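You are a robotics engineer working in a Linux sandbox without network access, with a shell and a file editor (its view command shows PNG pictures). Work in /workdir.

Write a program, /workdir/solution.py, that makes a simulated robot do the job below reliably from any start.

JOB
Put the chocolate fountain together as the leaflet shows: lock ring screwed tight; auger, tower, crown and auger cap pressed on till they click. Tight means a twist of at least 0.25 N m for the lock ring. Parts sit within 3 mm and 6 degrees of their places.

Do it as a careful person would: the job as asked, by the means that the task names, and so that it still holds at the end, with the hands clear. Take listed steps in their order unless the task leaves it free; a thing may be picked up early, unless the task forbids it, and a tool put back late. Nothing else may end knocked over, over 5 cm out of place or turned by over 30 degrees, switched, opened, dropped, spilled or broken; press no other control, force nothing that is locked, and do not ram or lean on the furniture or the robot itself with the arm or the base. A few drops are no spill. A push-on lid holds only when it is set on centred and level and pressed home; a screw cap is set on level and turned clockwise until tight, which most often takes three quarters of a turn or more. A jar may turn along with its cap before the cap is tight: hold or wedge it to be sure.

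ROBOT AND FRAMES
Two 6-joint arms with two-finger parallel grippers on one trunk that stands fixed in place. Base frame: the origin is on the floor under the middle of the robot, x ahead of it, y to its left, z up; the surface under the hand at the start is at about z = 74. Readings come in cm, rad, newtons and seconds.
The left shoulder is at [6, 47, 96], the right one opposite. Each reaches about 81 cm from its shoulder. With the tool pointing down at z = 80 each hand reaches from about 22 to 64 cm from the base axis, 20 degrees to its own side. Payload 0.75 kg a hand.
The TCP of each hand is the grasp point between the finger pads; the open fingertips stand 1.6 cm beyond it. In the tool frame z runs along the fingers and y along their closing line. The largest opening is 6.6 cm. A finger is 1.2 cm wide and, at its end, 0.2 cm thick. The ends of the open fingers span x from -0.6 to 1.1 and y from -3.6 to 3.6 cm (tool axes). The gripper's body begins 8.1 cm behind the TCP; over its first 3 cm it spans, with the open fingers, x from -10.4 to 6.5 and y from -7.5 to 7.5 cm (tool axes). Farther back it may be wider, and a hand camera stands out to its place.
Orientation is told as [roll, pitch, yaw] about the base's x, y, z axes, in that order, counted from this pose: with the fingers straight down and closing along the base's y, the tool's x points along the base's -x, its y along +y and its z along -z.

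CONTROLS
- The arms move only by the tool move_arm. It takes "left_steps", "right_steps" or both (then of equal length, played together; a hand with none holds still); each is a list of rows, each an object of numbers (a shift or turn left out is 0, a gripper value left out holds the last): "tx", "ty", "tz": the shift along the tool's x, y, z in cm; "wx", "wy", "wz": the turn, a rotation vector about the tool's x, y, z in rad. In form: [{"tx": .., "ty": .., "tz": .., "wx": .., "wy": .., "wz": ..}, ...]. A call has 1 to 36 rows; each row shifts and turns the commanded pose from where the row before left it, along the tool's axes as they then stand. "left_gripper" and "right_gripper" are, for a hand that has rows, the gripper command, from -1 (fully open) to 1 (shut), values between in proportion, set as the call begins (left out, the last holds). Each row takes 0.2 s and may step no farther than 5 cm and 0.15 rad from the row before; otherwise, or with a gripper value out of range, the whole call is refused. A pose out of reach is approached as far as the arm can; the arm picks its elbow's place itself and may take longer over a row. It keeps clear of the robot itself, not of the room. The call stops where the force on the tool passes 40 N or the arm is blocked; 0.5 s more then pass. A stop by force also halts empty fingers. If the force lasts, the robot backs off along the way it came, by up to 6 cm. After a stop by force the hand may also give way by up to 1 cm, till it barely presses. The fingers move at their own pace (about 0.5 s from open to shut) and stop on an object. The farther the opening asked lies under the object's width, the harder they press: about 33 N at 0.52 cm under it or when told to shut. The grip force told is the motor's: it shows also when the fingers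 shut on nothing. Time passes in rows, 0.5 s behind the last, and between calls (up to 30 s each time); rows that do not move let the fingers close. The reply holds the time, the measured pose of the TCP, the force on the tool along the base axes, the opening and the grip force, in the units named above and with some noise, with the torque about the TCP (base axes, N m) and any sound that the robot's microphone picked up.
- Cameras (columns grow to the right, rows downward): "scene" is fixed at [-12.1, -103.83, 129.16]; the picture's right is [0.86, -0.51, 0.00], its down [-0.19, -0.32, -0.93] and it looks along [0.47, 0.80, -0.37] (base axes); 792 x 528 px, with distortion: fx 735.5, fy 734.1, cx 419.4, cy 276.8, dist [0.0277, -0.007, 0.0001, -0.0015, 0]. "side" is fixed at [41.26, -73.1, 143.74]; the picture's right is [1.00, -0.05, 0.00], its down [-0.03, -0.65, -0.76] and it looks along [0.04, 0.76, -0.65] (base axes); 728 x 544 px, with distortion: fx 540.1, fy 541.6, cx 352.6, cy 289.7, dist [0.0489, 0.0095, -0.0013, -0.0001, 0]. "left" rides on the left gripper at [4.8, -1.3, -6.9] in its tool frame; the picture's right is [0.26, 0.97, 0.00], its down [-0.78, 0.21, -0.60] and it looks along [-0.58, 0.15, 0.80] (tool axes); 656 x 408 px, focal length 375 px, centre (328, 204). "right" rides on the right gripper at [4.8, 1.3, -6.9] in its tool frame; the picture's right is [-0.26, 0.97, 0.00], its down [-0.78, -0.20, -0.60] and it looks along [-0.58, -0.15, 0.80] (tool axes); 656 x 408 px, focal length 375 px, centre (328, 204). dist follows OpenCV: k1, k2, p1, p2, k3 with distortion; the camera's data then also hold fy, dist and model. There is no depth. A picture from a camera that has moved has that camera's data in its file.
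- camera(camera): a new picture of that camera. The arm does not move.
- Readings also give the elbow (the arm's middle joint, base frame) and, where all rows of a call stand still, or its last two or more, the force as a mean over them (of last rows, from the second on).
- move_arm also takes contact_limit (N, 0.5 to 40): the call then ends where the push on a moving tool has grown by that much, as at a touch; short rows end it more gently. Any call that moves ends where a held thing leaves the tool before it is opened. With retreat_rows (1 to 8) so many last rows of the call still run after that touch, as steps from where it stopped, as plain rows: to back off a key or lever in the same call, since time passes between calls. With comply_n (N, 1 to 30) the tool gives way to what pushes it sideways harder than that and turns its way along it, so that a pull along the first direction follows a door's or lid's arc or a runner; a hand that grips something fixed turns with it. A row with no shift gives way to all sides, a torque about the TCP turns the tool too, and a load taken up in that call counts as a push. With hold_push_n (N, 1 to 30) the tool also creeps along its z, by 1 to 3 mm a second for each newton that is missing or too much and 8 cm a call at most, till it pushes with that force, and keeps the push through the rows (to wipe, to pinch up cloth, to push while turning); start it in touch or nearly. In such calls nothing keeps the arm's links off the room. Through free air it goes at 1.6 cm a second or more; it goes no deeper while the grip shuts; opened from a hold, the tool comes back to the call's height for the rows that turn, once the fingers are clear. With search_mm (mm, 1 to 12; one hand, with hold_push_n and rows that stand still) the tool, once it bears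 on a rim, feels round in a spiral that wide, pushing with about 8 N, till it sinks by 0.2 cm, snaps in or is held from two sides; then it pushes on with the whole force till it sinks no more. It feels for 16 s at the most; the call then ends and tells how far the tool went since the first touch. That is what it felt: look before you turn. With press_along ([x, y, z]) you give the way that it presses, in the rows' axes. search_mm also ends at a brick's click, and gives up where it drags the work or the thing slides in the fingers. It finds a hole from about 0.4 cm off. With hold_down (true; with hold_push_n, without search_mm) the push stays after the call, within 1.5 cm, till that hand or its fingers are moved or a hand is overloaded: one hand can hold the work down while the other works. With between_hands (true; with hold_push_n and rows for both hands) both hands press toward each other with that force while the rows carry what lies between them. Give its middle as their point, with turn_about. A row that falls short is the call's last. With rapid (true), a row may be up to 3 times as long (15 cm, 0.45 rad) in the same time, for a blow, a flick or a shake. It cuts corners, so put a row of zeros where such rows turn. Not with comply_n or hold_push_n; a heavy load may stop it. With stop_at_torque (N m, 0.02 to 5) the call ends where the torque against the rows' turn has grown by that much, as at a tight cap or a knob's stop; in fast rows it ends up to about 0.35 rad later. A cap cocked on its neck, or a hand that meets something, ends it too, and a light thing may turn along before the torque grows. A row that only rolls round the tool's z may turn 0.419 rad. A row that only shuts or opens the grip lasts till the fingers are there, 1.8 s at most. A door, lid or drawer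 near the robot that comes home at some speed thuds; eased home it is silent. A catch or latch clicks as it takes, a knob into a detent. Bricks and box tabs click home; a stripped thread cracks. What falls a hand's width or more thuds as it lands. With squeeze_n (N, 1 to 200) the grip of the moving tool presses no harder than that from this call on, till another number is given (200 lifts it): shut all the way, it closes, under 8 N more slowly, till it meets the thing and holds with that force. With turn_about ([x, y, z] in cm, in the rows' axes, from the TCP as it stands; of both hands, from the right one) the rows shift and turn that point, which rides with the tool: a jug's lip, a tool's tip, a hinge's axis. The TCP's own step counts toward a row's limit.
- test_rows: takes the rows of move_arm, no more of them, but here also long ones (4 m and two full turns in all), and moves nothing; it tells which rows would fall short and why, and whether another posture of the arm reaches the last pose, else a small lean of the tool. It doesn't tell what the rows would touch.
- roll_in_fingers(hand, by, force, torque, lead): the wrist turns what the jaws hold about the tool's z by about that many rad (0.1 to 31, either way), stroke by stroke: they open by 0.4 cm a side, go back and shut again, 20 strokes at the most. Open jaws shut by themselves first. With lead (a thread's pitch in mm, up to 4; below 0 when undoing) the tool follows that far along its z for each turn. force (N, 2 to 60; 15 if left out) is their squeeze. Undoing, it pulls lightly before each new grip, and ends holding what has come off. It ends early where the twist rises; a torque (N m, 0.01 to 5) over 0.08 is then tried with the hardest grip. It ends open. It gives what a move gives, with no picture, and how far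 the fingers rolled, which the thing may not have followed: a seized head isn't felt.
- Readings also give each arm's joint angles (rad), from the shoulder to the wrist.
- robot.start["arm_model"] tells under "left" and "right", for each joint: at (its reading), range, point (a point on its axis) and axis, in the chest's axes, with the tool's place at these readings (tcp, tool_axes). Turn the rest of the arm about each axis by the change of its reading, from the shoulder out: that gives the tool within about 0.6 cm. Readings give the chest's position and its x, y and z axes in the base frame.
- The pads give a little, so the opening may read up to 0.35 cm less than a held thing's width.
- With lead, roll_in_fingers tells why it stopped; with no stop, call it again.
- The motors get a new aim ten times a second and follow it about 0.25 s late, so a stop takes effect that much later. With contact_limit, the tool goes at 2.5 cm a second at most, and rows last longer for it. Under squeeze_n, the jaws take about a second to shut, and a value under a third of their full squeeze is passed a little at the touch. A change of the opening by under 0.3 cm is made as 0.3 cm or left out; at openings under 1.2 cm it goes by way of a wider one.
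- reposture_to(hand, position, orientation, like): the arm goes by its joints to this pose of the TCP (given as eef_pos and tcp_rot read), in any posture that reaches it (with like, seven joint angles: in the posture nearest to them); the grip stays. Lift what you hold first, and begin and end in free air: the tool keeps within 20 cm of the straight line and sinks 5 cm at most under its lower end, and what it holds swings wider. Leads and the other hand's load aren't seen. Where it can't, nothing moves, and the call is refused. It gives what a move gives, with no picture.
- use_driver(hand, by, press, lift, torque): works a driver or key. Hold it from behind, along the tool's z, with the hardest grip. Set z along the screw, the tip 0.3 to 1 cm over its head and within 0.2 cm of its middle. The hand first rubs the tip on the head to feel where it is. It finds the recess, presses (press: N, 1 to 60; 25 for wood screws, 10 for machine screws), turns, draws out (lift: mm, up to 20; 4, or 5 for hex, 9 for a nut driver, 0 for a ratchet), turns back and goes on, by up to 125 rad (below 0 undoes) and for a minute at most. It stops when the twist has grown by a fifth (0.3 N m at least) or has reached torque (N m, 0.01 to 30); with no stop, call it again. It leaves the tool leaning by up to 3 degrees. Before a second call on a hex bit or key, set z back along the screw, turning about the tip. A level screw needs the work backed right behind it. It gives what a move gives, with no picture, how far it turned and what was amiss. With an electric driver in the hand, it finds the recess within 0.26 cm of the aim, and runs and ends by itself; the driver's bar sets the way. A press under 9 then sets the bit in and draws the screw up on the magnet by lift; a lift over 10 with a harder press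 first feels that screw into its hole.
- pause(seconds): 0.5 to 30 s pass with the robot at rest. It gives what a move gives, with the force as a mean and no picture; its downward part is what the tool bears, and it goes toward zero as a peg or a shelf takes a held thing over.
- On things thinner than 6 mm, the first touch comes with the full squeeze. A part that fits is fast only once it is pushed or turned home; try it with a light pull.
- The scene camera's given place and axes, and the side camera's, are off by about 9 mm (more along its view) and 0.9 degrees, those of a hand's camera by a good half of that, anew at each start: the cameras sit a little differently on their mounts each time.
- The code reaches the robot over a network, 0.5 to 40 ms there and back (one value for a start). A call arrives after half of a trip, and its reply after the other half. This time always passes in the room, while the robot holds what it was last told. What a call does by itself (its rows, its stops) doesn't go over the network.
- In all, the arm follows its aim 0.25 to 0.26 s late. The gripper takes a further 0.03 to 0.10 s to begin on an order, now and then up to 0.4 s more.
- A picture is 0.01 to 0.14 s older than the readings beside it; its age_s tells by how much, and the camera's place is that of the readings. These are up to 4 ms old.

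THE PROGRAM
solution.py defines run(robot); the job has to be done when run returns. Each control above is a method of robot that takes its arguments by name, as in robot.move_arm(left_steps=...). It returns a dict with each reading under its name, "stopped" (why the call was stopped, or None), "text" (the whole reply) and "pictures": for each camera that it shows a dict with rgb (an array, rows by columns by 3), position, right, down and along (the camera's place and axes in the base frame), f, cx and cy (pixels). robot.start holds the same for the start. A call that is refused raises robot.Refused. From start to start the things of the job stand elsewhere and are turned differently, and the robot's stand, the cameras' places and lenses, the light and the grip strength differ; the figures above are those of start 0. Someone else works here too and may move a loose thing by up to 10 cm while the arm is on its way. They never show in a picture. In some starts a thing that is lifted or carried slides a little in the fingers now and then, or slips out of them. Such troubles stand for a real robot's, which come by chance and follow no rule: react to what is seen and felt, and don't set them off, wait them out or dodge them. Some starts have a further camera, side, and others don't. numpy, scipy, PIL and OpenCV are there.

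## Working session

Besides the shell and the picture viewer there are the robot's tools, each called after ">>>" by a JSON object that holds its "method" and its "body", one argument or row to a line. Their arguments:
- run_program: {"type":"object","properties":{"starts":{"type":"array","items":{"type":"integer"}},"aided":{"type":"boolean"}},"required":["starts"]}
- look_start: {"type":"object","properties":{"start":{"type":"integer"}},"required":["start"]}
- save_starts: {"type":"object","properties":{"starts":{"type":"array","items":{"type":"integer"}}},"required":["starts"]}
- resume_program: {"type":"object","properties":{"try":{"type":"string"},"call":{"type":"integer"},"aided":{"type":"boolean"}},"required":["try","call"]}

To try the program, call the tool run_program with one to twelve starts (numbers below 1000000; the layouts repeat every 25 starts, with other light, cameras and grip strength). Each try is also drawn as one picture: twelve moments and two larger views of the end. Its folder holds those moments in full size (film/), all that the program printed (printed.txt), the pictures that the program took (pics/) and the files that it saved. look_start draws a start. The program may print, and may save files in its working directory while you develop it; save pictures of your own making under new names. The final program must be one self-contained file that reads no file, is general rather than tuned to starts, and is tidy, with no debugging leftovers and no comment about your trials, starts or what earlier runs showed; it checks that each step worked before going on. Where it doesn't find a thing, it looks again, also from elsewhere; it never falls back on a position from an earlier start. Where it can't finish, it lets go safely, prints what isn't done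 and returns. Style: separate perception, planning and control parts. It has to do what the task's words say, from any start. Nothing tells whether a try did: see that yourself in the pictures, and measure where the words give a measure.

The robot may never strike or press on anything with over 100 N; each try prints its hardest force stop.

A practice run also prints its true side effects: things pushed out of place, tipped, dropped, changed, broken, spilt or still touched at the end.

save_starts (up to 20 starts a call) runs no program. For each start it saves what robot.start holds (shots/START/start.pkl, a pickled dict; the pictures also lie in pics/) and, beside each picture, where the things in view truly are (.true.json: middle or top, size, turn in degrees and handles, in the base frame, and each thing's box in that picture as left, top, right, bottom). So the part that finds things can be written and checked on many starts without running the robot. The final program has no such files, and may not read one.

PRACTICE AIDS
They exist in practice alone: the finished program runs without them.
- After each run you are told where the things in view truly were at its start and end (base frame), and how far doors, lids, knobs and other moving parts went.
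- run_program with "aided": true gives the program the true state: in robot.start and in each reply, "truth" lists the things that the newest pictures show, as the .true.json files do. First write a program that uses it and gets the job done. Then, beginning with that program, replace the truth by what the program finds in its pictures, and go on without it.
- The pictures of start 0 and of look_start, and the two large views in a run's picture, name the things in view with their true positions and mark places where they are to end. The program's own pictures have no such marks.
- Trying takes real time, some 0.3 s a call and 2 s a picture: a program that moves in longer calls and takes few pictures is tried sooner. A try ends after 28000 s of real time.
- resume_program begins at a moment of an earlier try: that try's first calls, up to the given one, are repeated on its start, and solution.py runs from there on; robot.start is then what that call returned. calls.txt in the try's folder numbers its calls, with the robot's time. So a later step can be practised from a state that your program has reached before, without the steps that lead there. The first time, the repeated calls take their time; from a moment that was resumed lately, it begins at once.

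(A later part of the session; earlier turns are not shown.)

```bash
cd /workdir; sed -n '421,$p' src/2_perception.py
```

```text
def spread_of(shift, turn):
    return np.diag(np.r_[np.broadcast_to(shift, 3), np.broadcast_to(turn, 3)] ** 2.0)


def spacing_for(name, pose):
    """How far apart to sample a part's edges at a pose in the camera's frame."""
    return max(norm(apply(pose, SHAPES[name].middle)), 6) * (3 + SHAPES[name].radius / 2) / FOCAL


# How the parts that can do so lie on their sides: the lean of the axis in degrees, and the height of the middle.
ON_SIDE = {"tower": [(96, 2.2)], "auger": [(90, 0.95)], "crown": [(63, 2.2), (90, 2.68)], "auger cap": [(90, 1.21)]}
TUMBLERS = ("crown", "auger cap")


def resting_poses(name, toppled):
    """The ways in which a part may lie on the table, at the table's origin: as laid out, or after a fall."""
    shape = SHAPES[name]
    standing, turned_over = [frame(Z * TABLE)], [frame(Z * TABLE) @ shape.end_for_end]
    yaws = np.arange(0, 360, 10 if shape.height > 10 else 30) * DEG
    on_side = [frame(Z * (TABLE + height), rotation(yaw * Z) @ rotation(lean * DEG * Y)) @ frame(-shape.middle)
               for lean, height in ON_SIDE.get(name, ()) for yaw in yaws]
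    if name in ("tower", "auger"):
        return on_side + standing * (name == "tower" and toppled)
    return standing + (on_side + turned_over) * (toppled and name in TUMBLERS)


class Scene:
    """Keeps the model and the terrain up to date from pictures."""

    GOOD, SURE = 0.55, 0.72

    def __init__(self, chains):
        self.model, self.terrain = Model(chains), Terrain()
        self.doubtful, self.fallen, self.fixed = set(), set(), []

    def trusted(self):
        """The parts whose places are not in doubt."""
        return [name for name, parent in self.model.parents.items() if not {name, parent} & self.doubtful]

    def robot_solids(self, hand, width):
        tool, places = self.model.arm(hand, self.model.joints[hand])
        forearm = frame(places[4], rotation_onto(Z, unit(places[2] - places[4])))
        return ([apply(tool, solid) for solid in fingers(width) + GRIPPER]
                + [apply(forearm, slab((-3.2, 3.2), (-3.2, 3.2), (-2, 32)))])

    def unblocked(self, view):
        """The pixels that neither hand covers."""
        into_camera = inverse(self.model.camera(view.hand))
        own = [apply(self.model.tool(view.hand), solid) for solid in fingers(view.widths[view.hand])]
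        mask = np.zeros(PICTURE, np.uint8)
        for solid in own + self.robot_solids(OTHER[view.hand], view.widths[OTHER[view.hand]]):
            near, far = apply(into_camera, solid)
            points = np.vstack([near + u * (far - near) for u in np.linspace(0, 1, 21)])
            uv = np.clip(pixels(points[points[:, 2] > 0.8]), -5000, 5000)
            if len(uv) > 2:
                cv2.fillConvexPoly(mask, cv2.convexHull(np.round(uv).astype(np.int32)), 1)
        mask[:2], mask[-2:], mask[:, :2], mask[:, -2:] = 1, 1, 1, 1
        return cv2.dilate(mask, np.ones((9, 9), np.uint8)) == 0

    def tracer(self, view, name, free):
        """A function that gives a part's visible edges at a pose in the camera's frame."""
        shape, into_camera = SHAPES[name], inverse(self.model.camera(view.hand))
        others = [(SHAPES[other], into_camera @ self.model.pose(other)) for other in self.trusted() if other != name]
        squash, holder = np.eye(4), self.model.parents.get(name)
        if name == "sealing ring" and holder in HANDS:
            across = self.model.local(name)[1, :3]
            squash[:3, :3] -= max(0.0, 0.98 - view.widths[holder] / (2 * shape.radius)) * np.outer(across, across)

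        def trace(pose):
            pose = pose @ squash
            eye = np.linalg.inv(pose)[:3, 3]
            points, tangents = shape.contour(eye, spacing_for(name, pose))
            inside = apply(pose, points)
            keep = lookup(free, pixels(inside)) & (inside[:, 2] > 1)
            keep[keep] = ~shape.hides(points[keep], eye, 0.15)
            rays = unit(inside)
            for other, place in others:
                near = keep & (np.linalg.norm(rays @ skew(apply(place, other.middle)), axis=1) < other.size)
                if near.any():
                    back = inverse(place)
                    keep[near] = ~other.hides(apply(back, inside[near]), back[:3, 3], 0.05)
            yield view.image, inside[keep], tangents[keep] @ pose[:3, :3].T
        return trace

    def outlook(self, hand, q, widths, names):
        """The shares of some parts' edges that a hand's camera would see at joint readings q."""
        joints = self.model.joints
        self.model.joints = {**joints, hand: q}
        view = View(hand, None, self.model.joints, widths)
        free, shares = self.unblocked(view), []
        for name in names:
            pose = inverse(self.model.camera(hand)) @ self.model.pose(name)
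            whole = len(SHAPES[name].contour(inverse(pose)[:3, 3], spacing_for(name, pose))[0])
            shares.append(len(next(self.tracer(view, name, free)(pose))[1]) / whole)
        self.model.joints = joints
        return np.array(shares)

    def disturbance(self, name):
        """How a part may have moved unnoticed, in its parent's frame."""
        parent, local = self.model.parents[name], self.model.local(name)
        if parent in HANDS:
            return self.about_grip(local, spread_of((0.4, 0.05, 0.4), (0.03, 0.12, 0.03)))
        if parent == "base":
            return spread_of((0.1, 0.1, 0.4), 0.04)
        return spread_of((0.4, 0.4, 0.01), (0.01, 0.01, 0.06) if abs(local[2, 2]) < 0.5 else
                         0.03 if name == "auger" else 0.002)

    @staticmethod
    def about_grip(local, spread):
        """A spread of shifts and turns about the fingertips, as one about the held part's origin."""
        lever = np.eye(6)
        lever[:3, 3:] = -skew(local[:3, 3] - Z)
        return lever @ spread @ lever.T

    def coloured(self, view, name, pose, free, unseen=1.0):
        """The shares of a part's unblocked pixels that are not table, and that have its colour."""
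        uv = pixels(apply(pose, SHAPES[name].inside))
        uv = uv[lookup(free, uv)]
        if len(uv) < 4:
            return unseen, unseen
        colours = view.image.colours
        return 1 - lookup(colours["table"], uv).mean(), lookup(colours[SHAPES[name].colour], uv).mean()

    def track(self, view, name, free):
        """Fits a part where it is expected. Tells whether it is there, or None if too little of it shows."""
        model = self.model
        pose, slopes = model.sight(view.hand, name)
        loose = "base" if name in self.fixed else name
        own, disturbance = slopes[:, model.slots[loose]], self.disturbance(loose)
        spread = slopes @ model.covariance @ slopes.T
        trace = self.tracer(view, name, free)
        if len(next(trace(pose))[1]) < 24:
            return None
        fits = [fit_part(SHAPES[name], trace, pose, spread + share * own @ disturbance @ own.T) for share in (0.02, 1)]
        fits = [fit for fit in fits if fit and fit.count >= 24]
        if not fits:
            return None
        fit = fits[-1] if fits[-1].quality > fits[0].quality + 0.08 else fits[0]
        if name in TUMBLERS and name in self.fallen and model.parents[name] is None and norm(pose[:3, 3]) < 40:
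            fit = self.reconsider(view, name, trace, fit)
        covered = self.coloured(view, name, fit.pose, free)[0]
        if fit.quality < (self.GOOD if covered > 0.5 else self.SURE):
            if covered < 0.2 and fit.quality < 0.4 and model.parents[name] is None and name != "auger":
                self.doubtful.add(name)
            return False if fit.count >= 40 or covered < 0.2 else None
        model.absorb(view.hand, name, fit, loose, disturbance)
        return True

    def reconsider(self, view, name, trace, fit):
        """Tries the other ways in which a fallen part may lie, since they look much alike. Gives the best fit."""
        shape, camera, now = SHAPES[name], self.model.camera(view.hand), self.model.pose(name)
        turn, best = np.kron(np.eye(2), camera[:3, :3].T), (fit.evidence + 3, None, fit)
        for rest in resting_poses(name, True):
            pose = shifted(rest, apply(camera @ fit.pose, shape.middle) * [1, 1, 0])
            spread = turn @ spread_of(0.4, (0.02, 0.02, 0.15)) @ turn.T
            rival = pose[:3, 2] @ now[:3, 2] < 0.95 and fit_part(shape, trace, inverse(camera) @ pose, spread)
            if rival and rival.quality > max(self.SURE, fit.quality - 0.1) and rival.evidence > best[0]:
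                best = rival.evidence, pose, rival
        if best[2] is not fit:
            self.model.place(name, None, best[1], self.ignorance(name, best[1]))
        return best[2]

    def uncovered(self, view, name, free):
        """Those of some pixels that no other known part covers."""
        into_camera, known = inverse(self.model.camera(view.hand)), np.zeros(PICTURE, np.uint8)
        for other in set(self.trusted()) - {name}:
            rim = apply(into_camera @ self.model.pose(other), SHAPES[other].hull)
            if rim[:, 2].min() > 1:
                cv2.fillConvexPoly(known, cv2.convexHull(np.round(pixels(rim)).astype(np.int32)), 1)
        return free & (known == 0)

    def patches(self, view, name, free, rests):
        """Where a part, resting in one of some ways, would fill a patch of its colour, as (score, pose)."""
        shape, colours, camera = SHAPES[name], view.image.colours, self.model.camera(view.hand)
        step = 0.4 if shape.size < 3.2 else 0.6
        spots = np.mgrid[24:85:step, -62:64:step, 0:1].reshape(3, -1).T
        spots = spots[np.linalg.norm(spots[:, :2] - camera[:2, 3], axis=1) < 1.5 * (camera[2, 3] - TABLE) + 5]
        free = self.uncovered(view, name, free)
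        tinted = cv2.dilate(np.uint8(colours[shape.colour] & free), np.ones((7, 7), np.uint8)) > 0
        ground = colours["table"] | colours["glare"]
        moves, directions = np.float32(spots @ camera[:3, :3]), np.float32(circles([(1, 0)], 16)[:, :2])
        for rest in rests:
            inside, hull = (np.float32(apply(inverse(camera) @ rest, points)) for points in (shape.inside, shape.hull))
            likely = np.flatnonzero(lookup(tinted, pixels(inside[::27] + moves[:, None])).any(1))
            few = pixels(inside[::7] + moves[likely, None])
            likely = likely[(lookup(tinted, few).mean(1) > 0.3) & (lookup(colours["table"], few).mean(1) < 0.6)]
            rim = np.float32(pixels(hull + moves[likely, None]))
            rim = np.take_along_axis(rim, (rim @ directions.T).argmax(1)[..., None], 1)
            seen = lookup(free, rim + 4 * directions)
            bare = (seen & lookup(ground, rim + 4 * directions)).sum(1) / (seen.sum(1) + 0.3 * (~seen).sum(1))
            sharp = (seen & lookup(view.image.busy, rim)).sum(1) / (seen.sum(1) + 0.1)
            likely, outlined = likely[bare > 0.5], (bare * (0.3 + 0.7 * sharp))[bare > 0.5]
            uv = pixels(inside + moves[likely, None])
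            seen = lookup(free, uv)
            filled = (seen & ~lookup(colours["table"], uv)).sum(1) / (seen.sum(1) + 0.2 * (~seen).sum(1))
            score = filled * outlined * (lookup(colours[shape.colour], uv).sum(1) > 0.25 * seen.sum(1))
            yield from ((score[i], shifted(rest, spots[likely[i]])) for i in np.flatnonzero(score > 0.35))

    def candidates(self, view, name, free, rests):
        """The best of those poses: at each of several places, a few for each lean of the axis."""
        shape, best = SHAPES[name], []
        for score, pose in sorted(self.patches(view, name, free, rests), key=lambda item: -item[0]):
            rivals = [other for _, other in best
                      if norm(apply(pose - other, shape.middle)) < 2 * shape.size and abs(pose - other)[2, 2] < 0.1]
            if len(rivals) < 4 and all(norm(apply(pose - other, shape.middle)) > 1.2 or pose[:3, 2] @ other[:3, 2] < 0.9
                                       for other in rivals):
                best.append((score, pose))
            if len(best) == 16:
                break
        return best + [(score, pose @ shape.end_for_end) for score, pose in best if name == "auger"]

    def spot(self, view, name, free, toppled=False):
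        """A part's best fit anywhere on the table in a picture: (merit, resting pose, fit) or None."""
        camera, standing_auger = self.model.camera(view.hand), name == "auger" and not toppled
        turn = np.kron(np.eye(2), camera[:3, :3].T)
        found, sign = [], "block" if standing_auger else name
        for score, pose in self.candidates(view, sign, free, resting_poses(sign, toppled)):
            pose = shifted(pose, Z * 0.5 * standing_auger)
            spread = spread_of(0.6, (0.03, 0.03, 0.1 if abs(pose[2, 2]) < 0.5 else 0.03))
            trace = self.tracer(view, name, free)
            fit = fit_part(SHAPES[name], trace, inverse(camera) @ pose, turn @ spread @ turn.T)
            if fit and fit.count >= 22:
                whole = len(SHAPES[name].contour(inverse(fit.pose)[:3, 3], spacing_for(name, fit.pose))[0])
                if fit.quality > 0.65 and fit.count > (0.15 if standing_auger else 0.4) * whole:
                    found.append((fit.quality * score * min(1.0, 1.5 * fit.count / whole), pose, fit))
        return max(found, key=lambda item: item[0], default=None)

    def search_base(self, view):
        """Looks for the base by the basin that covers it, and enters it into the model."""
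        model, free = self.model, self.unblocked(view)
        before, seat, spread = model.pose("base"), model.local("basin"), spread_of((1, 1, 0.01), 0.001)
        candidates = self.candidates(view, "basin", free, [frame(Z * TABLE) @ seat])
        self.doubtful.discard("base")
        for _, pose in candidates:
            model.place("base", None, pose @ inverse(seat), spread)
            if self.track(view, "basin", free):
                return True
        model.place("base", None, before, spread)
        self.doubtful.add("base")
        return False

    def search_fountain(self, view, name, heights):
        """Looks for a fallen part on the fountain's axis and in the basin, and enters it into the model."""
        model, shape, free = self.model, SHAPES[name], self.unblocked(view)
        camera, base = model.camera(view.hand), model.pose("base")
        poses = [base @ frame(Z * height) for height in heights]
        if "basin" in self.fixed and shape.colour != "steel":
            floor = [spun(base, angle) @ frame([radius, 0, 6.6 + slope * 1.5], rotation(-slope * Y))
                     for angle in np.arange(36) * 10 * DEG for radius in np.arange(1.5 + shape.radius, 7.5, 0.7)
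                     for slope in [np.clip((radius + shape.radius - 5.5) * 0.12, 0, 0.6)]]
            floor.sort(key=lambda pose: -self.coloured(view, name, inverse(camera) @ pose, free, 0.0)[1])
            poses += floor[:6]
        turn, spread = np.kron(np.eye(2), camera[:3, :3].T), spread_of((0.4, 0.4, 0.4), (0.12, 0.12, 0.001))
        fits = [(fit_part(shape, self.tracer(view, name, free), inverse(camera) @ pose, turn @ spread @ turn.T), pose)
                for pose in poses]
        fits = [(fit, pose) for fit, pose in fits if fit and fit.count >= 40 and fit.quality > 0.62
                and self.coloured(view, name, fit.pose, free)[1] > 0.4]
        if not fits:
            return False
        fit, pose = max(fits, key=lambda item: item[0].quality)
        model.place(name, "base", pose, spread)
        model.absorb(view.hand, name, fit, name, np.zeros((6, 6)))
        self.doubtful.discard(name)
        return True

    @staticmethod
    def ignorance(name, pose):
        """The spread of a part of which nothing is known but the way that it rests on the table."""
        return (spread_of((5, 5, 0.3), (0.02, 0.02, 0.3)) if abs(pose[2, 2]) < 0.5 else
                spread_of((5, 5, 0.02), 0.012 if name == "auger" else 0.001))

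    def adopt(self, view, name, pose, fit):
        """Enters a spotted part into the model."""
        self.model.place(name, None, pose, self.ignorance(name, pose))
        self.model.absorb(view.hand, name, fit, name, np.zeros((6, 6)))
        self.doubtful.discard(name)
        self.move_block_along(name)

    def move_block_along(self, name):
        model = self.model
        if name == "auger" and model.parents[name] is None and model.pose(name)[2, 2] > 0.9:
            model.place("block", None, frame([*model.pose(name)[:2, 3], TABLE]), np.zeros((6, 6)))

    def study(self, view, names=None):
        """Updates the model from a picture. Tells for the parts in sight whether they are there."""
        model = self.model
        model.moved_to(view.joints)
        free, verdicts = self.unblocked(view), {}
        for name in SHAPES:
            if (name in model.parents and name != "block" and (names is None or name in names)
                    and model.parents[name] not in self.doubtful):
                verdict = self.track(view, name, free)
                if verdict is not None:
                    verdicts[name] = verdict
                if verdict:
                    self.doubtful.discard(name)
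                    self.move_block_along(name)
        return verdicts

    def search(self, views, name, toppled=False):
        """Looks for a part in all of some pictures, and enters its best sighting into the model."""
        sightings = []
        for view in views:
            self.model.moved_to(view.joints)
            found = self.spot(view, name, self.unblocked(view), toppled)
            if found:
                sightings.append((*found, view))
        if not sightings:
            return False
        _, pose, fit, view = max(sightings, key=lambda item: item[0])
        self.model.moved_to(view.joints)
        self.adopt(view, name, pose, fit)
        if toppled:
            self.fallen.add(name)
        return True

    def take_stock(self, views):
        """Finds the parts in overview pictures, and calibrates the arms on them."""
        model = self.model
        for name in SHAPES:
            if name not in model.parents and name != "block" and self.search(views, name):
                for view in views:
                    self.study(view, [name])
        for hand in HANDS:
            model.reset(hand, np.diag(model.ARM ** 2))
        for name in model.parents:
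            lying = abs(model.pose(name)[2, 2]) < 0.5
            model.reset(name, spread_of((2, 2, 0.3), 0.05) if lying else
                        spread_of((2, 2, 0.01), 0.012 if name == "auger" else 0.001))
        votes = [self.study(view) for view in views]
        for name in model.parents.keys() - {"block"}:
            if sum(vote.get(name) is True for vote in votes) <= sum(vote.get(name) is False for vote in votes) / 2:
                self.doubtful.add(name)
        for view in views:
            self.carve(view)
        for name in model.parents:
            self.terrain.clear_around(apply(model.pose(name), SHAPES[name].inside))

    def lose(self, name):
        """Notes that a part has left the fingers."""
        self.model.place(name, None, frame([*self.model.pose(name)[:2, 3], TABLE]), spread_of(0.5, 0.02))
        self.doubtful.add(name)

    def fix(self, name, pose):
        """Notes that a part sits in its place on the fountain."""
        self.model.place(name, "base", pose, spread_of(0.05, 0.004))
        self.fixed.append(name)

    def carve(self, view):
        self.model.moved_to(view.joints)
        self.terrain.carve(self.model.camera(view.hand), view.image.colours["table"] & self.unblocked(view))
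```

```bash
cd /workdir; cat src/3_planning.py
```

```text
# ======================================================================================
# Planning
# ======================================================================================

@dataclass(frozen=True)
class Hold:
    """Where the pads take a part: how high, how wide it is there, how deep, and how far beside its axis.

    risk is a cost for holds in which the part may swing or slip.
    """
    height: float
    width: float
    depth: float
    aside: float = 0.0
    risk: float = 0.0

    def tool(self, tilt):
        """The tool's pose in the part's frame."""
        return frame([0, self.aside, self.height], leaning(0, tilt)) @ frame([-0.32, 0, self.depth - FINGERTIP])

    @property
    def opening(self):
        return min(self.width + 2.0, OPENING)


class Prod(Hold):
    """Where the fingertips, a width apart, bear on a part from above."""

    def tool(self, tilt):
        return frame([self.depth * tilt, 0, self.height], leaning(0, tilt)) @ frame([-0.8, 0, -FINGERTIP])

    @property
    def opening(self):
        return self.width


@dataclass(frozen=True)
class Step:
    """A step of the leaflet. Gates are the tight spots on the way down, as (part, height on it)."""
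    name: str
    finish: str
    gates: tuple
    host: str
    seat: float
    holds: tuple
    tilts: tuple
    shut: float = 0.0
    prod: Prod = None

    @property
    def grip(self):
        """The least width of the part between the pads."""
        return self.shut or min(hold.width for hold in self.holds)


STEPS = [
    Step("basin", "rest", (("base", 8.72),), "base", 6.17,
         (Hold(3.4, 0.27, 0.6, 8.665), Hold(3.4, 0.27, 0.6, -8.665)), (0, 10, 20, 30)),
    Step("sealing ring", "rest", (("base", 8.72),), "base", 6.58,
         (Hold(0.5, 4.4, 0.35),), (0, 8, 16, 24, 30), shut=3.85),
    Step("lock ring", "screw", (("base", 8.72),), "base", 7.38,
         (Hold(0.9, 4.92, 0.5),), (0, 8, 16, 24, 30, 35)),
    Step("auger", "click", (("base", 10.0),), "base", 8.6,
         (Hold(15.5, 0.76, 0.6),), (15, 30, 45, 60, 75, 90)),
    Step("tower", "click", (("auger", 14.3), ("base", 10.0)), "base", 8.8,
         (Hold(5.7, 4.16, 1.2), Hold(6.6, 4.16, 1.2, risk=0.5), Hold(8.5, 3.52, 1.2, risk=4)),
         (45, 55, 65, 75, 90, 105, -60, -75, -90)),
    Step("large tier", "rest", (("tower", 5.41),), "tower", 1.96,
         (Hold(3.5, 5.02, 1.0),), (45, 50, 55, 60)),
    Step("medium tier", "rest", (("tower", 9.1),), "tower", 5.85,
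         (Hold(3.1, 4.38, 1.0),), (35, 40, 45, 50, 55)),
    Step("small tier", "rest", (("tower", 12.13),), "tower", 9.54,
         (Hold(2.7, 3.72, 1.0),), (20, 30, 40, 45, 50)),
    Step("crown", "click", (("tower", 13.48),), "tower", 12.55,
         (Hold(2.15, 5.36, 0.7), Hold(1.9, 5.36, 0.4, risk=4)), (10, 20, 30, 40, 45, 50), prod=Prod(1.52, 2.9, 0.6)),
    Step("auger cap", "click", (("auger", 16.6),), "auger", 15.6,
         (Hold(1.15, 2.42, 0.55), Hold(0.8, 2.42, 0.5, risk=4)), (10, 20, 30, 40, 45), prod=Prod(1.8, 0.7, 0.0)),
]

OVERVIEWS = {"left": [(30, 44, -35, -28), (50, 44, 25, -18), (50, 34, -15, -8), (54, 34, -45, 2),
                      (42, 24, -65, -18), (26, 34, -65, -8), (30, 34, -60, -28)],
             "right": [(30, -39, -10, -18), (50, -49, 25, -18), (46, -29, -5, -18), (46, -19, 65, 2),
                       (26, -9, 30, -8), (30, -19, 80, -8), (30, -24, 15, -18)]}
HOME = {"left": (28, 40, -30, -15), "right": (28, -40, 30, -15)}
ANY_TILT = (0, 15, 30, 38, 44, 50, 60, 70, 90, 105, 120, 135, 150, 165,
            180, -165, -150, -142, -136, -130, -120, -105, -90)
DETOURS = ((6, 0, 0), (14, 0, 0), (24, 0, 0), (4, 8, 0), (12, 12, 0), (24, 12, 0), (32, 20, 0), (2, 0, 10), (2, 0, 18))
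STANDOFF, LIFT, HEADROOM = 6.0, 5.0, 3.0


@dataclass
class Grasp:
    """How a hand takes a part: turned by spin about the part's axis, and coming from an approach posture."""
    cost: float
    hand: str
    hold: Hold
    tilt: float
    spin: float
    posture: np.ndarray
    approach: np.ndarray

    @property
    def rider(self):
        """The part's pose in the tool's frame."""
        return inverse(self.hold.tool(self.tilt))


class Room:
    """What one arm has to keep clear of."""

    FOREARM, THICKNESS = np.linspace(0, 1, 9)[:, None], 3.8

    def __init__(self, scene, hand, others=(), without=()):
        """others are the postures that the other arm is reckoned with."""
        model = scene.model
        self.model, self.terrain, self.hand = model, scene.terrain, hand
        self.parts = {name: inverse(model.pose(name)) for name, parent in model.parents.items()
                      if parent not in HANDS and name not in without}
        clouds, load = [], model.held(OTHER[hand])
        for q in others:
            tool, forearm = self.limbs(OTHER[hand], q)
            clouds += [apply(tool, GRIPPER_POINTS), apply(tool, self.fingers(OPENING))]
            clouds += [forearm + 0.7 * self.THICKNESS * way for way in np.vstack([np.eye(3), -np.eye(3)])]
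            if load:
                clouds.append(apply(tool @ model.local(load), SHAPES[load].surface))
        self.other = cKDTree(np.vstack(clouds)) if clouds else None

    @staticmethod
    def fingers(width):
        return np.vstack([FINGER_POINTS * [1, side, 1] + side * Y * width / 2 for side in (1, -1)])

    def limbs(self, hand, q):
        tool, places = self.model.arm(hand, q)
        return tool, places[4] + self.FOREARM * (places[2] - places[4])

    def distance(self, points, but=(), table=True):
        least = self.terrain.distance(points).min()
        if table:
            least = min(least, points[:, 2].min() - TABLE)
        for name, back in self.parts.items():
            if name not in but:
                least = min(least, SHAPES[name].distance(apply(back, points)).min())
        if self.other:
            least = min(least, self.other.query(points, distance_upper_bound=9)[0].min() - 1.5)
        return least

    def body(self, q):
        """How far the gripper's body and the forearm are from anything."""
        tool, forearm = self.limbs(self.hand, q)
        return min(self.distance(apply(tool, GRIPPER_POINTS)), self.distance(forearm) - self.THICKNESS)

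    def clearance(self, q, width):
        """How far the arm, its fingers and what they hold are from anything."""
        points, load = self.fingers(width), self.model.held(self.hand)
        if load:
            points = np.vstack([points, apply(self.model.local(load), SHAPES[load].surface)])
        return min(self.body(q), self.distance(apply(self.model.arm(self.hand, q)[0], points)))


class Planner:
    """Chooses postures and paths from what the scene holds."""

    def __init__(self, scene):
        self.scene, self.model = scene, scene.model
        self.failures = []

    def overhead(self, hand, spot):
        x, y, azimuth, tilt = spot
        return self.posture(hand, frame(), frame([x, y, TABLE + 32], leaning(azimuth * DEG, tilt * DEG)))

    def posture(self, hand, rider, goal):
        """A posture with little roll of the forearm that puts the rider on the goal, or None."""
        options = self.model.postures(hand, goal @ inverse(rider))
        if not options:
            return None
        q = min(options, key=lambda q: abs(q[3]))
        return q if abs(q[4]) > 25 * DEG else self.model.reach(hand, q, rider, goal, roll=0.0)

    @staticmethod
    def strain(q):
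        """A cost for postures that are stretched out or near the joints' limits."""
        spare = np.minimum(q - Chain.LOW, Chain.HIGH - q)
        return (max(0.0, 50 * DEG - q[2]) / (20 * DEG)) ** 2 + (np.maximum(0, 1 - spare / (12 * DEG)) ** 2).sum() * 2

    @staticmethod
    def tightness(clearance, least, ample):
        return np.inf if clearance < least else 3 * max(0.0, (ample - clearance) / (ample - least)) ** 2

    def weakness(self, step, hand, q):
        """A cost for postures in which a downward push bears on the forearm's soft roll joint."""
        tool, _, axes = self.model.chains[hand].forward(q)
        return (12 if step.finish == "click" else 3) * (np.cross(tool[:3, 2], Z) @ axes[3]) ** 2

    def top(self, name):
        """The height above the base's foot that a part has to clear."""
        return max(self.model.pose(other)[2, 3] - TABLE + SHAPES[other].height
                   for other, parent in self.model.parents.items()
                   if other != name and "base" in (other, parent))

    def ledges(self, name):
        """The heights above the base's foot at which a part may come to rest on the fountain's axis."""
        step = next(step for step in STEPS if step.name == name)
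        stops = [(step.host, step.seat), *step.gates]
        if any(host not in ["base", *self.scene.fixed] for host, _ in stops):
            return []
        heights = [self.model.pose(host)[2, 3] - TABLE + height for host, height in stops]
        return np.arange(min(heights), max(heights) + 0.5, 0.7)

    def picks(self, step, hand, hold, tilt, room):
        """The ways to take a part where it is."""
        pose, grasp = self.model.pose(step.name), hold.tool(tilt)
        spins = np.arange(24) * 15 * DEG
        if abs(pose[2, 2]) < 0.5:
            spins = np.arctan2(pose[2, 1], pose[2, 0]) + np.add.outer([0, 180], [0, -8, 8, -16, 16]).ravel() * DEG
        for spin in spins:
            goal = spun(pose, spin)
            q = self.posture(hand, inverse(grasp), goal)
            if q is None:
                continue
            tool = self.model.arm(hand, q)[0]
            away = self.model.line(hand, q, None, backed(tool, STANDOFF), STANDOFF)
            lifted = self.model.line(hand, q, None, shifted(tool, Z * LIFT), LIFT)
            if away and lifted and apply(tool, room.fingers(hold.opening))[:, 2].min() > TABLE - 0.3:
                tips = min(room.distance(apply(backed(tool, back), room.fingers(hold.opening)), [step.name], False)
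                           for back in (0.3, STANDOFF / 2))
                cost = (self.strain(q) + self.strain(away[-1]) + self.tightness(tips, 0.2, 1.5) + 20 * tool[2, 1] ** 2
                        + self.tightness(min(room.body(q), room.body(away[-1]) - 1), 0.3, 2.5))
                yield Grasp(cost + 0.1 * q[3] ** 2 + 0.05 * q[5] ** 2, hand, hold, tilt, spin, q, away[-1])

    def arrivals(self, step, hand, rider, opening, room):
        """The ways to lower a part that rides on the tool into its seat, as (cost, posture over the fountain)."""
        base = self.model.pose("base")
        seat = frame([*base[:2, 3], self.model.pose(step.host)[2, 3] + step.seat])
        entry = frame([*base[:2, 3], TABLE + self.top(step.name) + HEADROOM])
        for spin in self.model.chains[hand].azimuth(base[:3, 3]) + np.arange(-18, 18) * 10 * DEG:
            q = self.posture(hand, rider, spun(seat, spin))
            if q is None:
                continue
            tool = self.model.arm(hand, q)[0]
            up = self.model.line(hand, q, rider, shifted(tool @ rider, entry[:3, 3] - seat[:3, 3]), 7)
            away = self.model.line(hand, q, None, backed(tool, STANDOFF), STANDOFF)
            if up and away:
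                tips = room.distance(apply(tool, room.fingers(opening)), ["basin"])
                yield (max(self.strain(q), self.strain(up[-1])) + self.tightness(tips, 0.0, 0.3)
                       + self.tightness(min(room.body(p) for p in [q] + up), 0.3, 2.0)
                       + self.weakness(step, hand, q) + 0.05 * q[5] ** 2), up[-1]

    def grasps(self, step):
        """The ways to take a part and to finish its step, the best first."""
        found, on_fountain = [], self.model.parents[step.name] == "base"
        for hand in HANDS:
            room, free = Room(self.scene, hand), Room(self.scene, hand, without=[step.name])
            for hold, tilt in itertools.product(step.holds, np.radians(step.tilts)):
                grasp = min(self.picks(step, hand, hold, tilt, room), default=None,
                            key=lambda grasp: grasp.cost + on_fountain * self.weakness(step, hand, grasp.posture))
                if grasp is None or grasp.cost == np.inf:
                    continue
                if not on_fountain:
                    grasp.cost += min((cost for cost, _ in self.arrivals(step, hand, grasp.rider, hold.opening, free)),
                                      default=np.inf)
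                elif step.finish == "screw":
                    pose = spun(self.model.pose(step.name), grasp.spin)
                    grasp.cost += 60 / (1 + sum(len(self.arc(hand, grasp.posture, grasp.rider, pose, way, free))
                                                for way in (1, -1)))
                else:
                    grasp.cost += self.weakness(step, hand, grasp.posture)
                grasp.cost += self.blame(grasp)
                found.append(grasp)
        return sorted((grasp for grasp in found if grasp.cost < np.inf), key=lambda grasp: grasp.cost)

    def shifts(self, step):
        """The ways to take a part only to put it down in a better place, or more upright, the best first."""
        found = [grasp for hand in HANDS for room in [Room(self.scene, hand)]
                 for hold, tilt in itertools.product(step.holds, np.radians(ANY_TILT))
                 for grasp in self.picks(step, hand, hold, tilt, room) if grasp.cost < np.inf]
        return sorted(found, key=lambda grasp: grasp.cost + self.blame(grasp)
                      + 12 * (step.name in TUMBLERS) * max(0.0, abs(grasp.tilt) - 44 * DEG))

    def foreseen(self, step):
        """A planner for the scene as it will be when a step's turn has come."""
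        scene = copy.deepcopy(self.scene)
        for earlier in STEPS[:STEPS.index(step)]:
            scene.model.place(earlier.name, "base", scene.model.pose(earlier.host) @ frame(Z * earlier.seat), 0.0)
        return Planner(scene)

    def is_cut_off(self, step):
        """Whether the fountain will grow into the way to a part that can be taken now."""
        now, later = (min((grasp.cost for grasp in planner.shifts(step)), default=np.inf)
                      for planner in (self, self.foreseen(step)))
        return now + 1.5 < later

    def prods(self, step):
        """The ways to bear on a part from above, the best first."""
        found = [grasp for hand in HANDS for room in [Room(self.scene, hand, without=[step.name, "auger", "tower"])]
                 for tilt in np.radians((12, 20, 28, 36)) for grasp in self.picks(step, hand, step.prod, tilt, room)]
        for grasp in found:
            grasp.cost += self.weakness(step, grasp.hand, grasp.posture) + 3 * grasp.tilt ** 2 + self.blame(grasp)
        return sorted((grasp for grasp in found if grasp.cost < np.inf), key=lambda grasp: grasp.cost)

    def blame(self, grasp):
        """A cost for grasps that are risky, or like those that have failed before."""
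        return grasp.hold.risk + sum(1 + 1.5 * ((other.hand, other.tilt) == (grasp.hand, grasp.tilt))
                                     for other in self.failures if other.hold == grasp.hold)

    def free_places(self, hand, room):
        """Where a hand can put down what it holds, as (resting pose, posture above it).

        No place is behind the fountain. The part is set as upright as the grip allows, else with its top to the arm.
        """
        name = self.model.held(hand)
        rider = self.model.local(name)
        rests = resting_poses(name, False)[::3] if SHAPES[name].height > 10 else resting_poses(name, True)
        spots = np.mgrid[30:60:4, -42:56:4, 0:1].reshape(3, -1).T
        shoulder, base = self.model.chains[hand].shoulder * [1, 1, 0], self.model.pose("base")[:3, 3] * [1, 1, 0]
        ways = shoulder + np.linspace(0, 1, 30)[:, None, None] * (spots - shoulder)
        spots = spots[np.linalg.norm(ways - base, axis=2).min(0) > 17]
        wanted = 0.3 * self.model.pose(name)[:3, 3] + 0.7 * np.array([42, 30 * SIDE[hand], 0])
        for spot in spots[np.argsort(np.linalg.norm(spots - wanted, axis=1))]:
            options = []
            for rest in (shifted(rest, spot) for rest in rests):
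                if room.distance(apply(rest, SHAPES[name].surface), table=False) < 3.5:
                    continue
                for pose in (spun(rest, spin) for spin in np.arange(24) * 15 * DEG):
                    tool = pose @ inverse(rider)
                    if tool[2, 2] > -0.3 or abs(tool[2, 1]) > 0.25:
                        continue
                    down, up = (self.posture(hand, rider, shifted(pose, Z * height)) for height in (0.8, LIFT))
                    if down is not None and up is not None and room.body(down) > 0.3 and abs(up - down).max() < 0.6:
                        awkward = pose[:3, 2] @ (unit(spot - shoulder) - 5 * Z)
                        options.append((self.strain(down) + self.strain(up) + 0.1 * down[3] ** 2 + awkward, pose, up))
            if options:
                yield min(options, key=lambda option: option[0])[1:]

    def arc(self, hand, q, rider, goal, way, room, shift=0.0):
        """Postures that turn the rider about the goal's axis, one way, as far as the arm comfortably can.

        The axis itself goes by a shift during the first quarter turn.
        """
        path = [q]
        for angle in np.arange(1, 30) * 7 * DEG:
            q = self.model.reach(hand, q, rider, shifted(spun(goal, way * angle), shift * min(1, angle / (90 * DEG))))
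            if (q is None or abs(q - path[-1]).max() > 20 * DEG or room.body(q) < min(0.6, room.body(path[-1]) - 0.05)
                    or self.strain(q) > max(1.0, self.strain(path[-1]))
                    or self.model.reach(hand, q, None, backed(self.model.arm(hand, q)[0], STANDOFF)) is None):
                break
            path.append(q)
        return path[1:]

    def viewpoints(self, hand, target, distance, elevations, room):
        """Postures from which a hand's camera has a point between its fingers, as (cost, posture, bearing)."""
        found, radial = [], self.model.chains[hand].azimuth(target)
        for turn, elevation, farther in itertools.product(range(-90, 91, 15), elevations, (0, 6)):
            seen = np.array([4.8, 0, -6.9]) + (distance + farther) * np.array([-np.sin(28 * DEG), 0, np.cos(28 * DEG)])
            axes = leaning(radial + turn * DEG, (62 - elevation) * DEG)
            q = self.posture(hand, frame(seen), frame(target, axes))
            if q is not None and (target - axes @ seen)[0] > Terrain.DECK_EDGE - 2:
                cost = (self.strain(q) + self.tightness(room.clearance(q, OPENING), 2.5, 4.5) / 3
                        + 0.05 * farther + 0.1 * (turn * DEG) ** 2 + 0.05 * q[3] ** 2)
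                found.append((cost, q, radial + turn * DEG))
        return sorted((item for item in found if item[0] < np.inf), key=lambda item: item[0])

    def route(self, hand, start, goal, width, room):
        """The postures to swing through on a short, low and clear way from start to goal, or None.

        It may lead by detours from either end: up, back toward the shoulder, and on toward the other end.
        """
        def travel(a, b):
            return float(abs(a - b) @ [60, 60, 45, 15, 25, 10])

        def is_clear(a, b):
            for u in np.linspace(0, 1, int(travel(a, b) / 2.5) + 2)[1:-1]:
                q = a + u * (b - a)
                if room.clearance(q, width) < min(2.5, *(gap + 0.05 * travel(q, end) for end, gap in ends)):
                    return False
            return True

        ends = [(q, room.clearance(q, width) - 0.3) for q in (start, goal)]
        nodes = [start, goal, self.overhead(hand, HOME[hand])]
        tools = [self.model.arm(hand, q)[0] for q in (start, goal)]
        for q, tool, far in zip((start, goal), tools, tools[::-1]):
            inward, onward = (unit((point - tool[:3, 3]) * [1, 1, 0] + 1e-6)
                              for point in (self.model.chains[hand].shoulder, far[:3, 3]))
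            for up, back, on in DETOURS:
                nodes.append(self.model.reach(hand, q, None, shifted(tool, up * Z + back * inward + on * onward)))
        nodes += [np.r_[a[:3], b[3:]] for a, b in itertools.product(nodes[3:], (start, goal)) if a is not None]
        nodes = nodes[:2] + [q for q in nodes[2:] if q is not None and room.clearance(q, width) > 2.5]
        tolls = [10 + 2 * max(0.0, self.model.arm(hand, q)[0][2, 3] - max(tool[2, 3] for tool in tools)) for q in nodes]
        queue, reached = [(0.0, 0.0, (0,))], set()
        while queue:
            _, gone, path = heapq.heappop(queue)
            if path[-1] in reached or (len(path) > 1 and not is_clear(nodes[path[-2]], nodes[path[-1]])):
                continue
            if path[-1] == 1:
                return [nodes[i] for i in path[1:]]
            reached.add(path[-1])
            for i in set(range(len(nodes))) - reached:
                further = gone + travel(nodes[path[-1]], nodes[i]) + tolls[i]
                heapq.heappush(queue, (further + travel(nodes[i], goal), further, path + (i,)))
        return None
```

```bash
cd /workdir; cat src/4_control.py
```

```text
# ======================================================================================
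# Control
# ======================================================================================

LEAST_TWIST, AMPLE_TWIST = 0.4, 0.5  # N m as read, which is with the joints' friction


class Rig:
    """The robot with its latest readings."""

    def __init__(self, robot):
        self.robot = robot
        self.chains = {hand: Chain(hand, robot.start) for hand in HANDS}
        self.scene = Scene(self.chains)
        self.model, self.clicks = self.scene.model, 0
        self.note(robot.start)
        self.arms = {hand: Arm(self, hand) for hand in HANDS}

    def listen(self, reply):
        self.clicks += any(sound in reply.get("text", "").partition("heard")[2] for sound in ("click", "snap"))
        return reply

    def note(self, reply):
        self.reply = self.listen(reply)
        self.poses = {hand: frame(reply[hand + "_eef_pos"],
                                  Rotation.from_euler("xyz", reply[hand + "_tcp_rot"]).as_matrix() @ DOWNWARD)
                      for hand in HANDS}
        self.joints = {hand: self.chains[hand].refined(np.delete(reply[hand + "_joint angles"], 2), self.poses[hand])
                       for hand in HANDS}
        self.widths = {hand: reply[hand + "_width"] for hand in HANDS}
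        self.model.moved_to(self.joints)

    def view(self, hand):
        picture = self.listen(self.robot.camera(camera=hand))["pictures"][hand]
        return View(hand, Image(picture["rgb"]), self.joints, self.widths)


class Arm:
    """One soft arm. A joint moves only once its aim leads it by enough to overcome its friction."""

    STIFFNESS = np.array([70.0, 230.0, 220.0, 10.0, 100.0, 8.0])
    FRICTION = np.array([0.23, 0.15, 0.26, 0.17, 0.13, 0.38]) * DEG
    DROOP = np.array([(0, 0, 0), (0.89, 0.58, 0.27), (0, 0.58, 0.2), (0, 0, 0.5), (0, 0, 0.6), (0, 0, 0)]) * DEG / 30
    HARDEST = 33.0
    SCATTER = np.array([0.04, 0.08, 0.08, 0.04, 0.04, 0.05]) * DEG

    def __init__(self, rig, hand):
        self.rig, self.hand, self.chain, self.model = rig, hand, rig.chains[hand], rig.model
        self.aim, self.trim, self.dropped = rig.poses[hand], np.zeros(6), False

    @property
    def q(self):
        return self.rig.joints[self.hand]

    @property
    def width(self):
        return self.rig.widths[self.hand]

    @property
    def pose(self):
        return self.model.arm(self.hand, self.q)[0]

    def holds(self, width):
        """Whether the fingers still have something of a width between them."""
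        return not self.dropped and self.width > width - 0.55

    @property
    def twist(self):
        """The torque against a clockwise turn about the vertical, as the wrist's roll feels it."""
        along = self.pose[:3, 2]
        return along @ self.rig.reply[self.hand + "_wrist_torque"] / along[2]

    def aim_for(self, q, heading=0.0, lead=0.0):
        """The aim that brings the joints to q from one side, against their sag and friction, with some lead."""
        pose, places, axes = self.chain.forward(q)
        links = np.diff([places[0], places[2], places[4], pose[:3, 3]], axis=0)
        sag = (self.DROOP * (axes @ np.cross(links, Z).T)).sum(1)
        friction = self.FRICTION + 0.5 * abs(sag)
        return q + sag + self.trim + lead + friction * (np.tanh(2 * lead / friction) if heading is None else heading)

    def learn(self, miss, heading):
        """Trims the sag, which grows with a load, by how far the joints have missed their goal in free air."""
        self.trim = np.clip(0.95 * self.trim + 0.15 * miss * abs(heading) * [0, 1, 1, 0, 0, 0], -0.3 * DEG, 0.3 * DEG)

    def went_through(self, reply):
        """Takes a reply in, and tells whether the arm has followed its aim to the end."""
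        self.rig.note(reply)
        self.dropped |= "left the tool" in reply["text"]
        if reply["stopped"] or "as far as the arm can" in reply["text"]:
            self.aim = self.rig.poses[self.hand]
            return False
        return True

    def send(self, aims, rest=0, **options):
        """Moves the aim through joint angles. Tells whether the arm went through with it."""
        rows = []
        for pose in (self.chain.forward(aim)[0] for aim in aims):
            change = difference(pose, self.aim)
            count = int(max(norm(change[:3]) / 4.5, norm(change[3:]) / 0.14)) + 1
            for _ in range(count):
                row = np.r_[change[:3] @ self.aim[:3, :3], change[3:] @ self.aim[:3, :3]] / count
                rows.append(dict(zip(("tx", "ty", "tz", "wx", "wy", "wz"), row.tolist())))
                self.aim = nudged(self.aim, change / count)
        rows += [{}] * rest
        calls = ({self.hand + "_steps": rows[first:first + 36], **options} for first in range(0, len(rows), 36))
        return all(self.went_through(self.rig.robot.move_arm(**call)) for call in calls)

    def grip(self, opening):
        """Sets the fingers to an opening; at 0 they shut on what is there. Tells whether they were not stopped."""
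        done = (opening and abs(opening - self.width) < 0.1
                or self.send([], rest=1, **{self.hand + "_gripper": float(np.clip(1 - 2 * opening / OPENING, -1, 1))}))
        self.dropped = False
        return done

    def swing(self, q):
        """Goes by the joints through free air, in halves where the robot finds no way for the whole."""
        aim = np.clip(self.aim_for(q, np.clip((q - self.q) / DEG, -1, 1)), Chain.LOW + 0.01, Chain.HIGH - 0.01)
        pose = self.chain.forward(aim)[0]
        angles = Rotation.from_matrix(pose[:3, :3] @ DOWNWARD).as_euler("xyz")
        try:
            reply = self.rig.robot.reposture_to(hand=self.hand, position=pose[:3, 3].tolist(),
                                                orientation=angles.tolist(), like=np.insert(aim, 2, 0).tolist())
        except self.rig.robot.Refused:
            return abs(q - self.q).max() > 15 * DEG and self.swing((self.q + q) / 2) and self.swing(q)
        self.aim = pose
        return self.went_through(reply)

    def follow(self, path, free=True, force=0.0, point=Z, **options):
        """Moves through joint angles, leading each joint by its friction, and bearing down with a force at a point."""
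        headings = np.diff([self.q, *path], axis=0)
        headings = np.sign(headings) * (abs(headings) > 1e-6)
        done = self.send([self.aim_for(q, heading, self.lead(q, force, point)) for q, heading in zip(path, headings)],
                         **options)
        if done and free and path:
            self.learn(path[-1] - self.q, headings[-1])
        return done

    def go(self, path, **options):
        """Follows a path on which nothing should stop the arm."""
        if not self.follow(path, **options):
            raise Setback(f"the {self.hand} hand has lost its load" if self.dropped else
                          f"the {self.hand} arm was stopped")

    def slide(self, rider, goal, pace=1.2, **options):
        """Takes a frame that rides on the tool straight to a goal."""
        path = self.model.line(self.hand, self.q, rider, goal, pace)
        if path is None:
            raise Setback("a straight move leaves the arm's reach")
        still = abs(path[-1] - self.q) < 0.04 * DEG
        self.go([np.where(still, self.q, q) for q in path], **options)

    def sweep(self, rider, goal):
        """Works a part that bears on a rim through the middle of its goal, and round about it."""
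        toward = unit((goal[:3, 3] - (self.pose @ rider)[:3, 3]) * [1, 1, 0] + 1e-6)
        shifts = ([reach * toward for reach in np.arange(-0.1, 0.4, 0.08)]
                  + [rotation(angle * Z) @ toward * (0.4 - 0.025 * angle) for angle in np.arange(0.6, 13, 0.6)])
        path = [self.model.reach(self.hand, self.q, rider, shifted(goal, shift)) for shift in shifts]
        self.go([q for q in path if q is not None], free=False)

    def settle(self, rider, goal, across, along, turn=0.6 * DEG, tries=5):
        """Brings the rider onto the goal's z axis within tolerances, moving as few joints as will do."""
        tolerance = np.array([across, across, along, turn, turn])
        for attempt in range(tries):
            error, slopes = self.model.miss(self.hand, self.q, rider, upright_on(goal, self.pose @ rider))
            error, slopes = error[:5] / tolerance, slopes[:5] / tolerance[:, None]
            if max(norm(error[:2]), abs(error[2]), norm(error[3:])) < 1 + 0.15 * attempt:
                return True
            scatter = np.linalg.norm(slopes, axis=0) * self.SCATTER
            choices = []
            for used in list(itertools.product((0, 1), repeat=6))[1:]:
                levers = slopes * used
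                moves = np.linalg.solve(levers.T @ levers + 100 * np.eye(6), levers.T @ error)
                choices.append((norm(levers @ moves - error) ** 2 + (scatter ** 2 + 0.05) @ used
                                + 100 * moves @ moves, moves))
            self.go([self.q + min(choices, key=lambda choice: choice[0])[1]])
        return False

    def lead(self, q, force, point):
        """How far the joints' aims have to lead q for a downward force (N) at a point of the tool."""
        return -force * self.model.levers(self.hand, q, point)[2] / 100 / self.STIFFNESS

    def push(self, force, point, rows=4, toward=None):
        """Bears down on what the tool touches, and may draw the tool toward a nearby pose as well."""
        q = self.model.reach(self.hand, self.q, None, toward) if toward is not None else None
        lead = self.lead(self.q, force, point) + (0.0 if q is None else q - self.q)
        return self.blend(self.aim_for(self.q, None, lead), rows)

    def press(self, point):
        """Bears down on a point of the tool, harder at each yield, and keeps the tool from wandering off sideways."""
        start, offset, level = self.pose, np.zeros(6), np.array([1, 1, 0, 1, 1, 1])
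        for force in (6, 11, 16, 20, 24, 27, 30, 33, 36):
            drift = difference(start, self.pose) * level
            offset += 0.6 * drift
            if (self.rig.reply[self.hand + "_contact_force"][2] > self.HARDEST
                    or not self.push(force, point, toward=nudged(self.pose, drift + offset))):
                return
            yield True

    def wrench(self, rider, goal):
        """Twists what the fingers hold clockwise, under a light push. Gives the most twist."""
        self.push(3, rider[:3, 3], rows=2)
        start, most = self.q, 0.0
        for angle in range(2, 13, 2):
            q = self.model.reach(self.hand, start, rider, spun(goal, -angle * DEG))
            if q is None or not self.send([self.aim_for(q, None, self.lead(q, 3, rider[:3, 3]))]):
                break
            most = max(most, (self.twist + self.rig.reply[self.hand + "_wrist_torque"][2]) / 2)
            if most > AMPLE_TWIST:
                break
        self.blend(self.aim_for(self.q) + (self.chain.refined(self.q, self.aim) - self.q) * [0, 0, 0, 0, 0, 0.5], 3)
        return most

    def relax(self):
        """Takes the aim back to where the arm is, so that it bears on nothing."""
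        return self.blend(self.aim_for(self.q), 3)

    def blend(self, aim, rows):
        last = self.chain.refined(self.q, self.aim)
        return self.send([last + (aim - last) * (k + 1) / rows for k in range(rows)])
```

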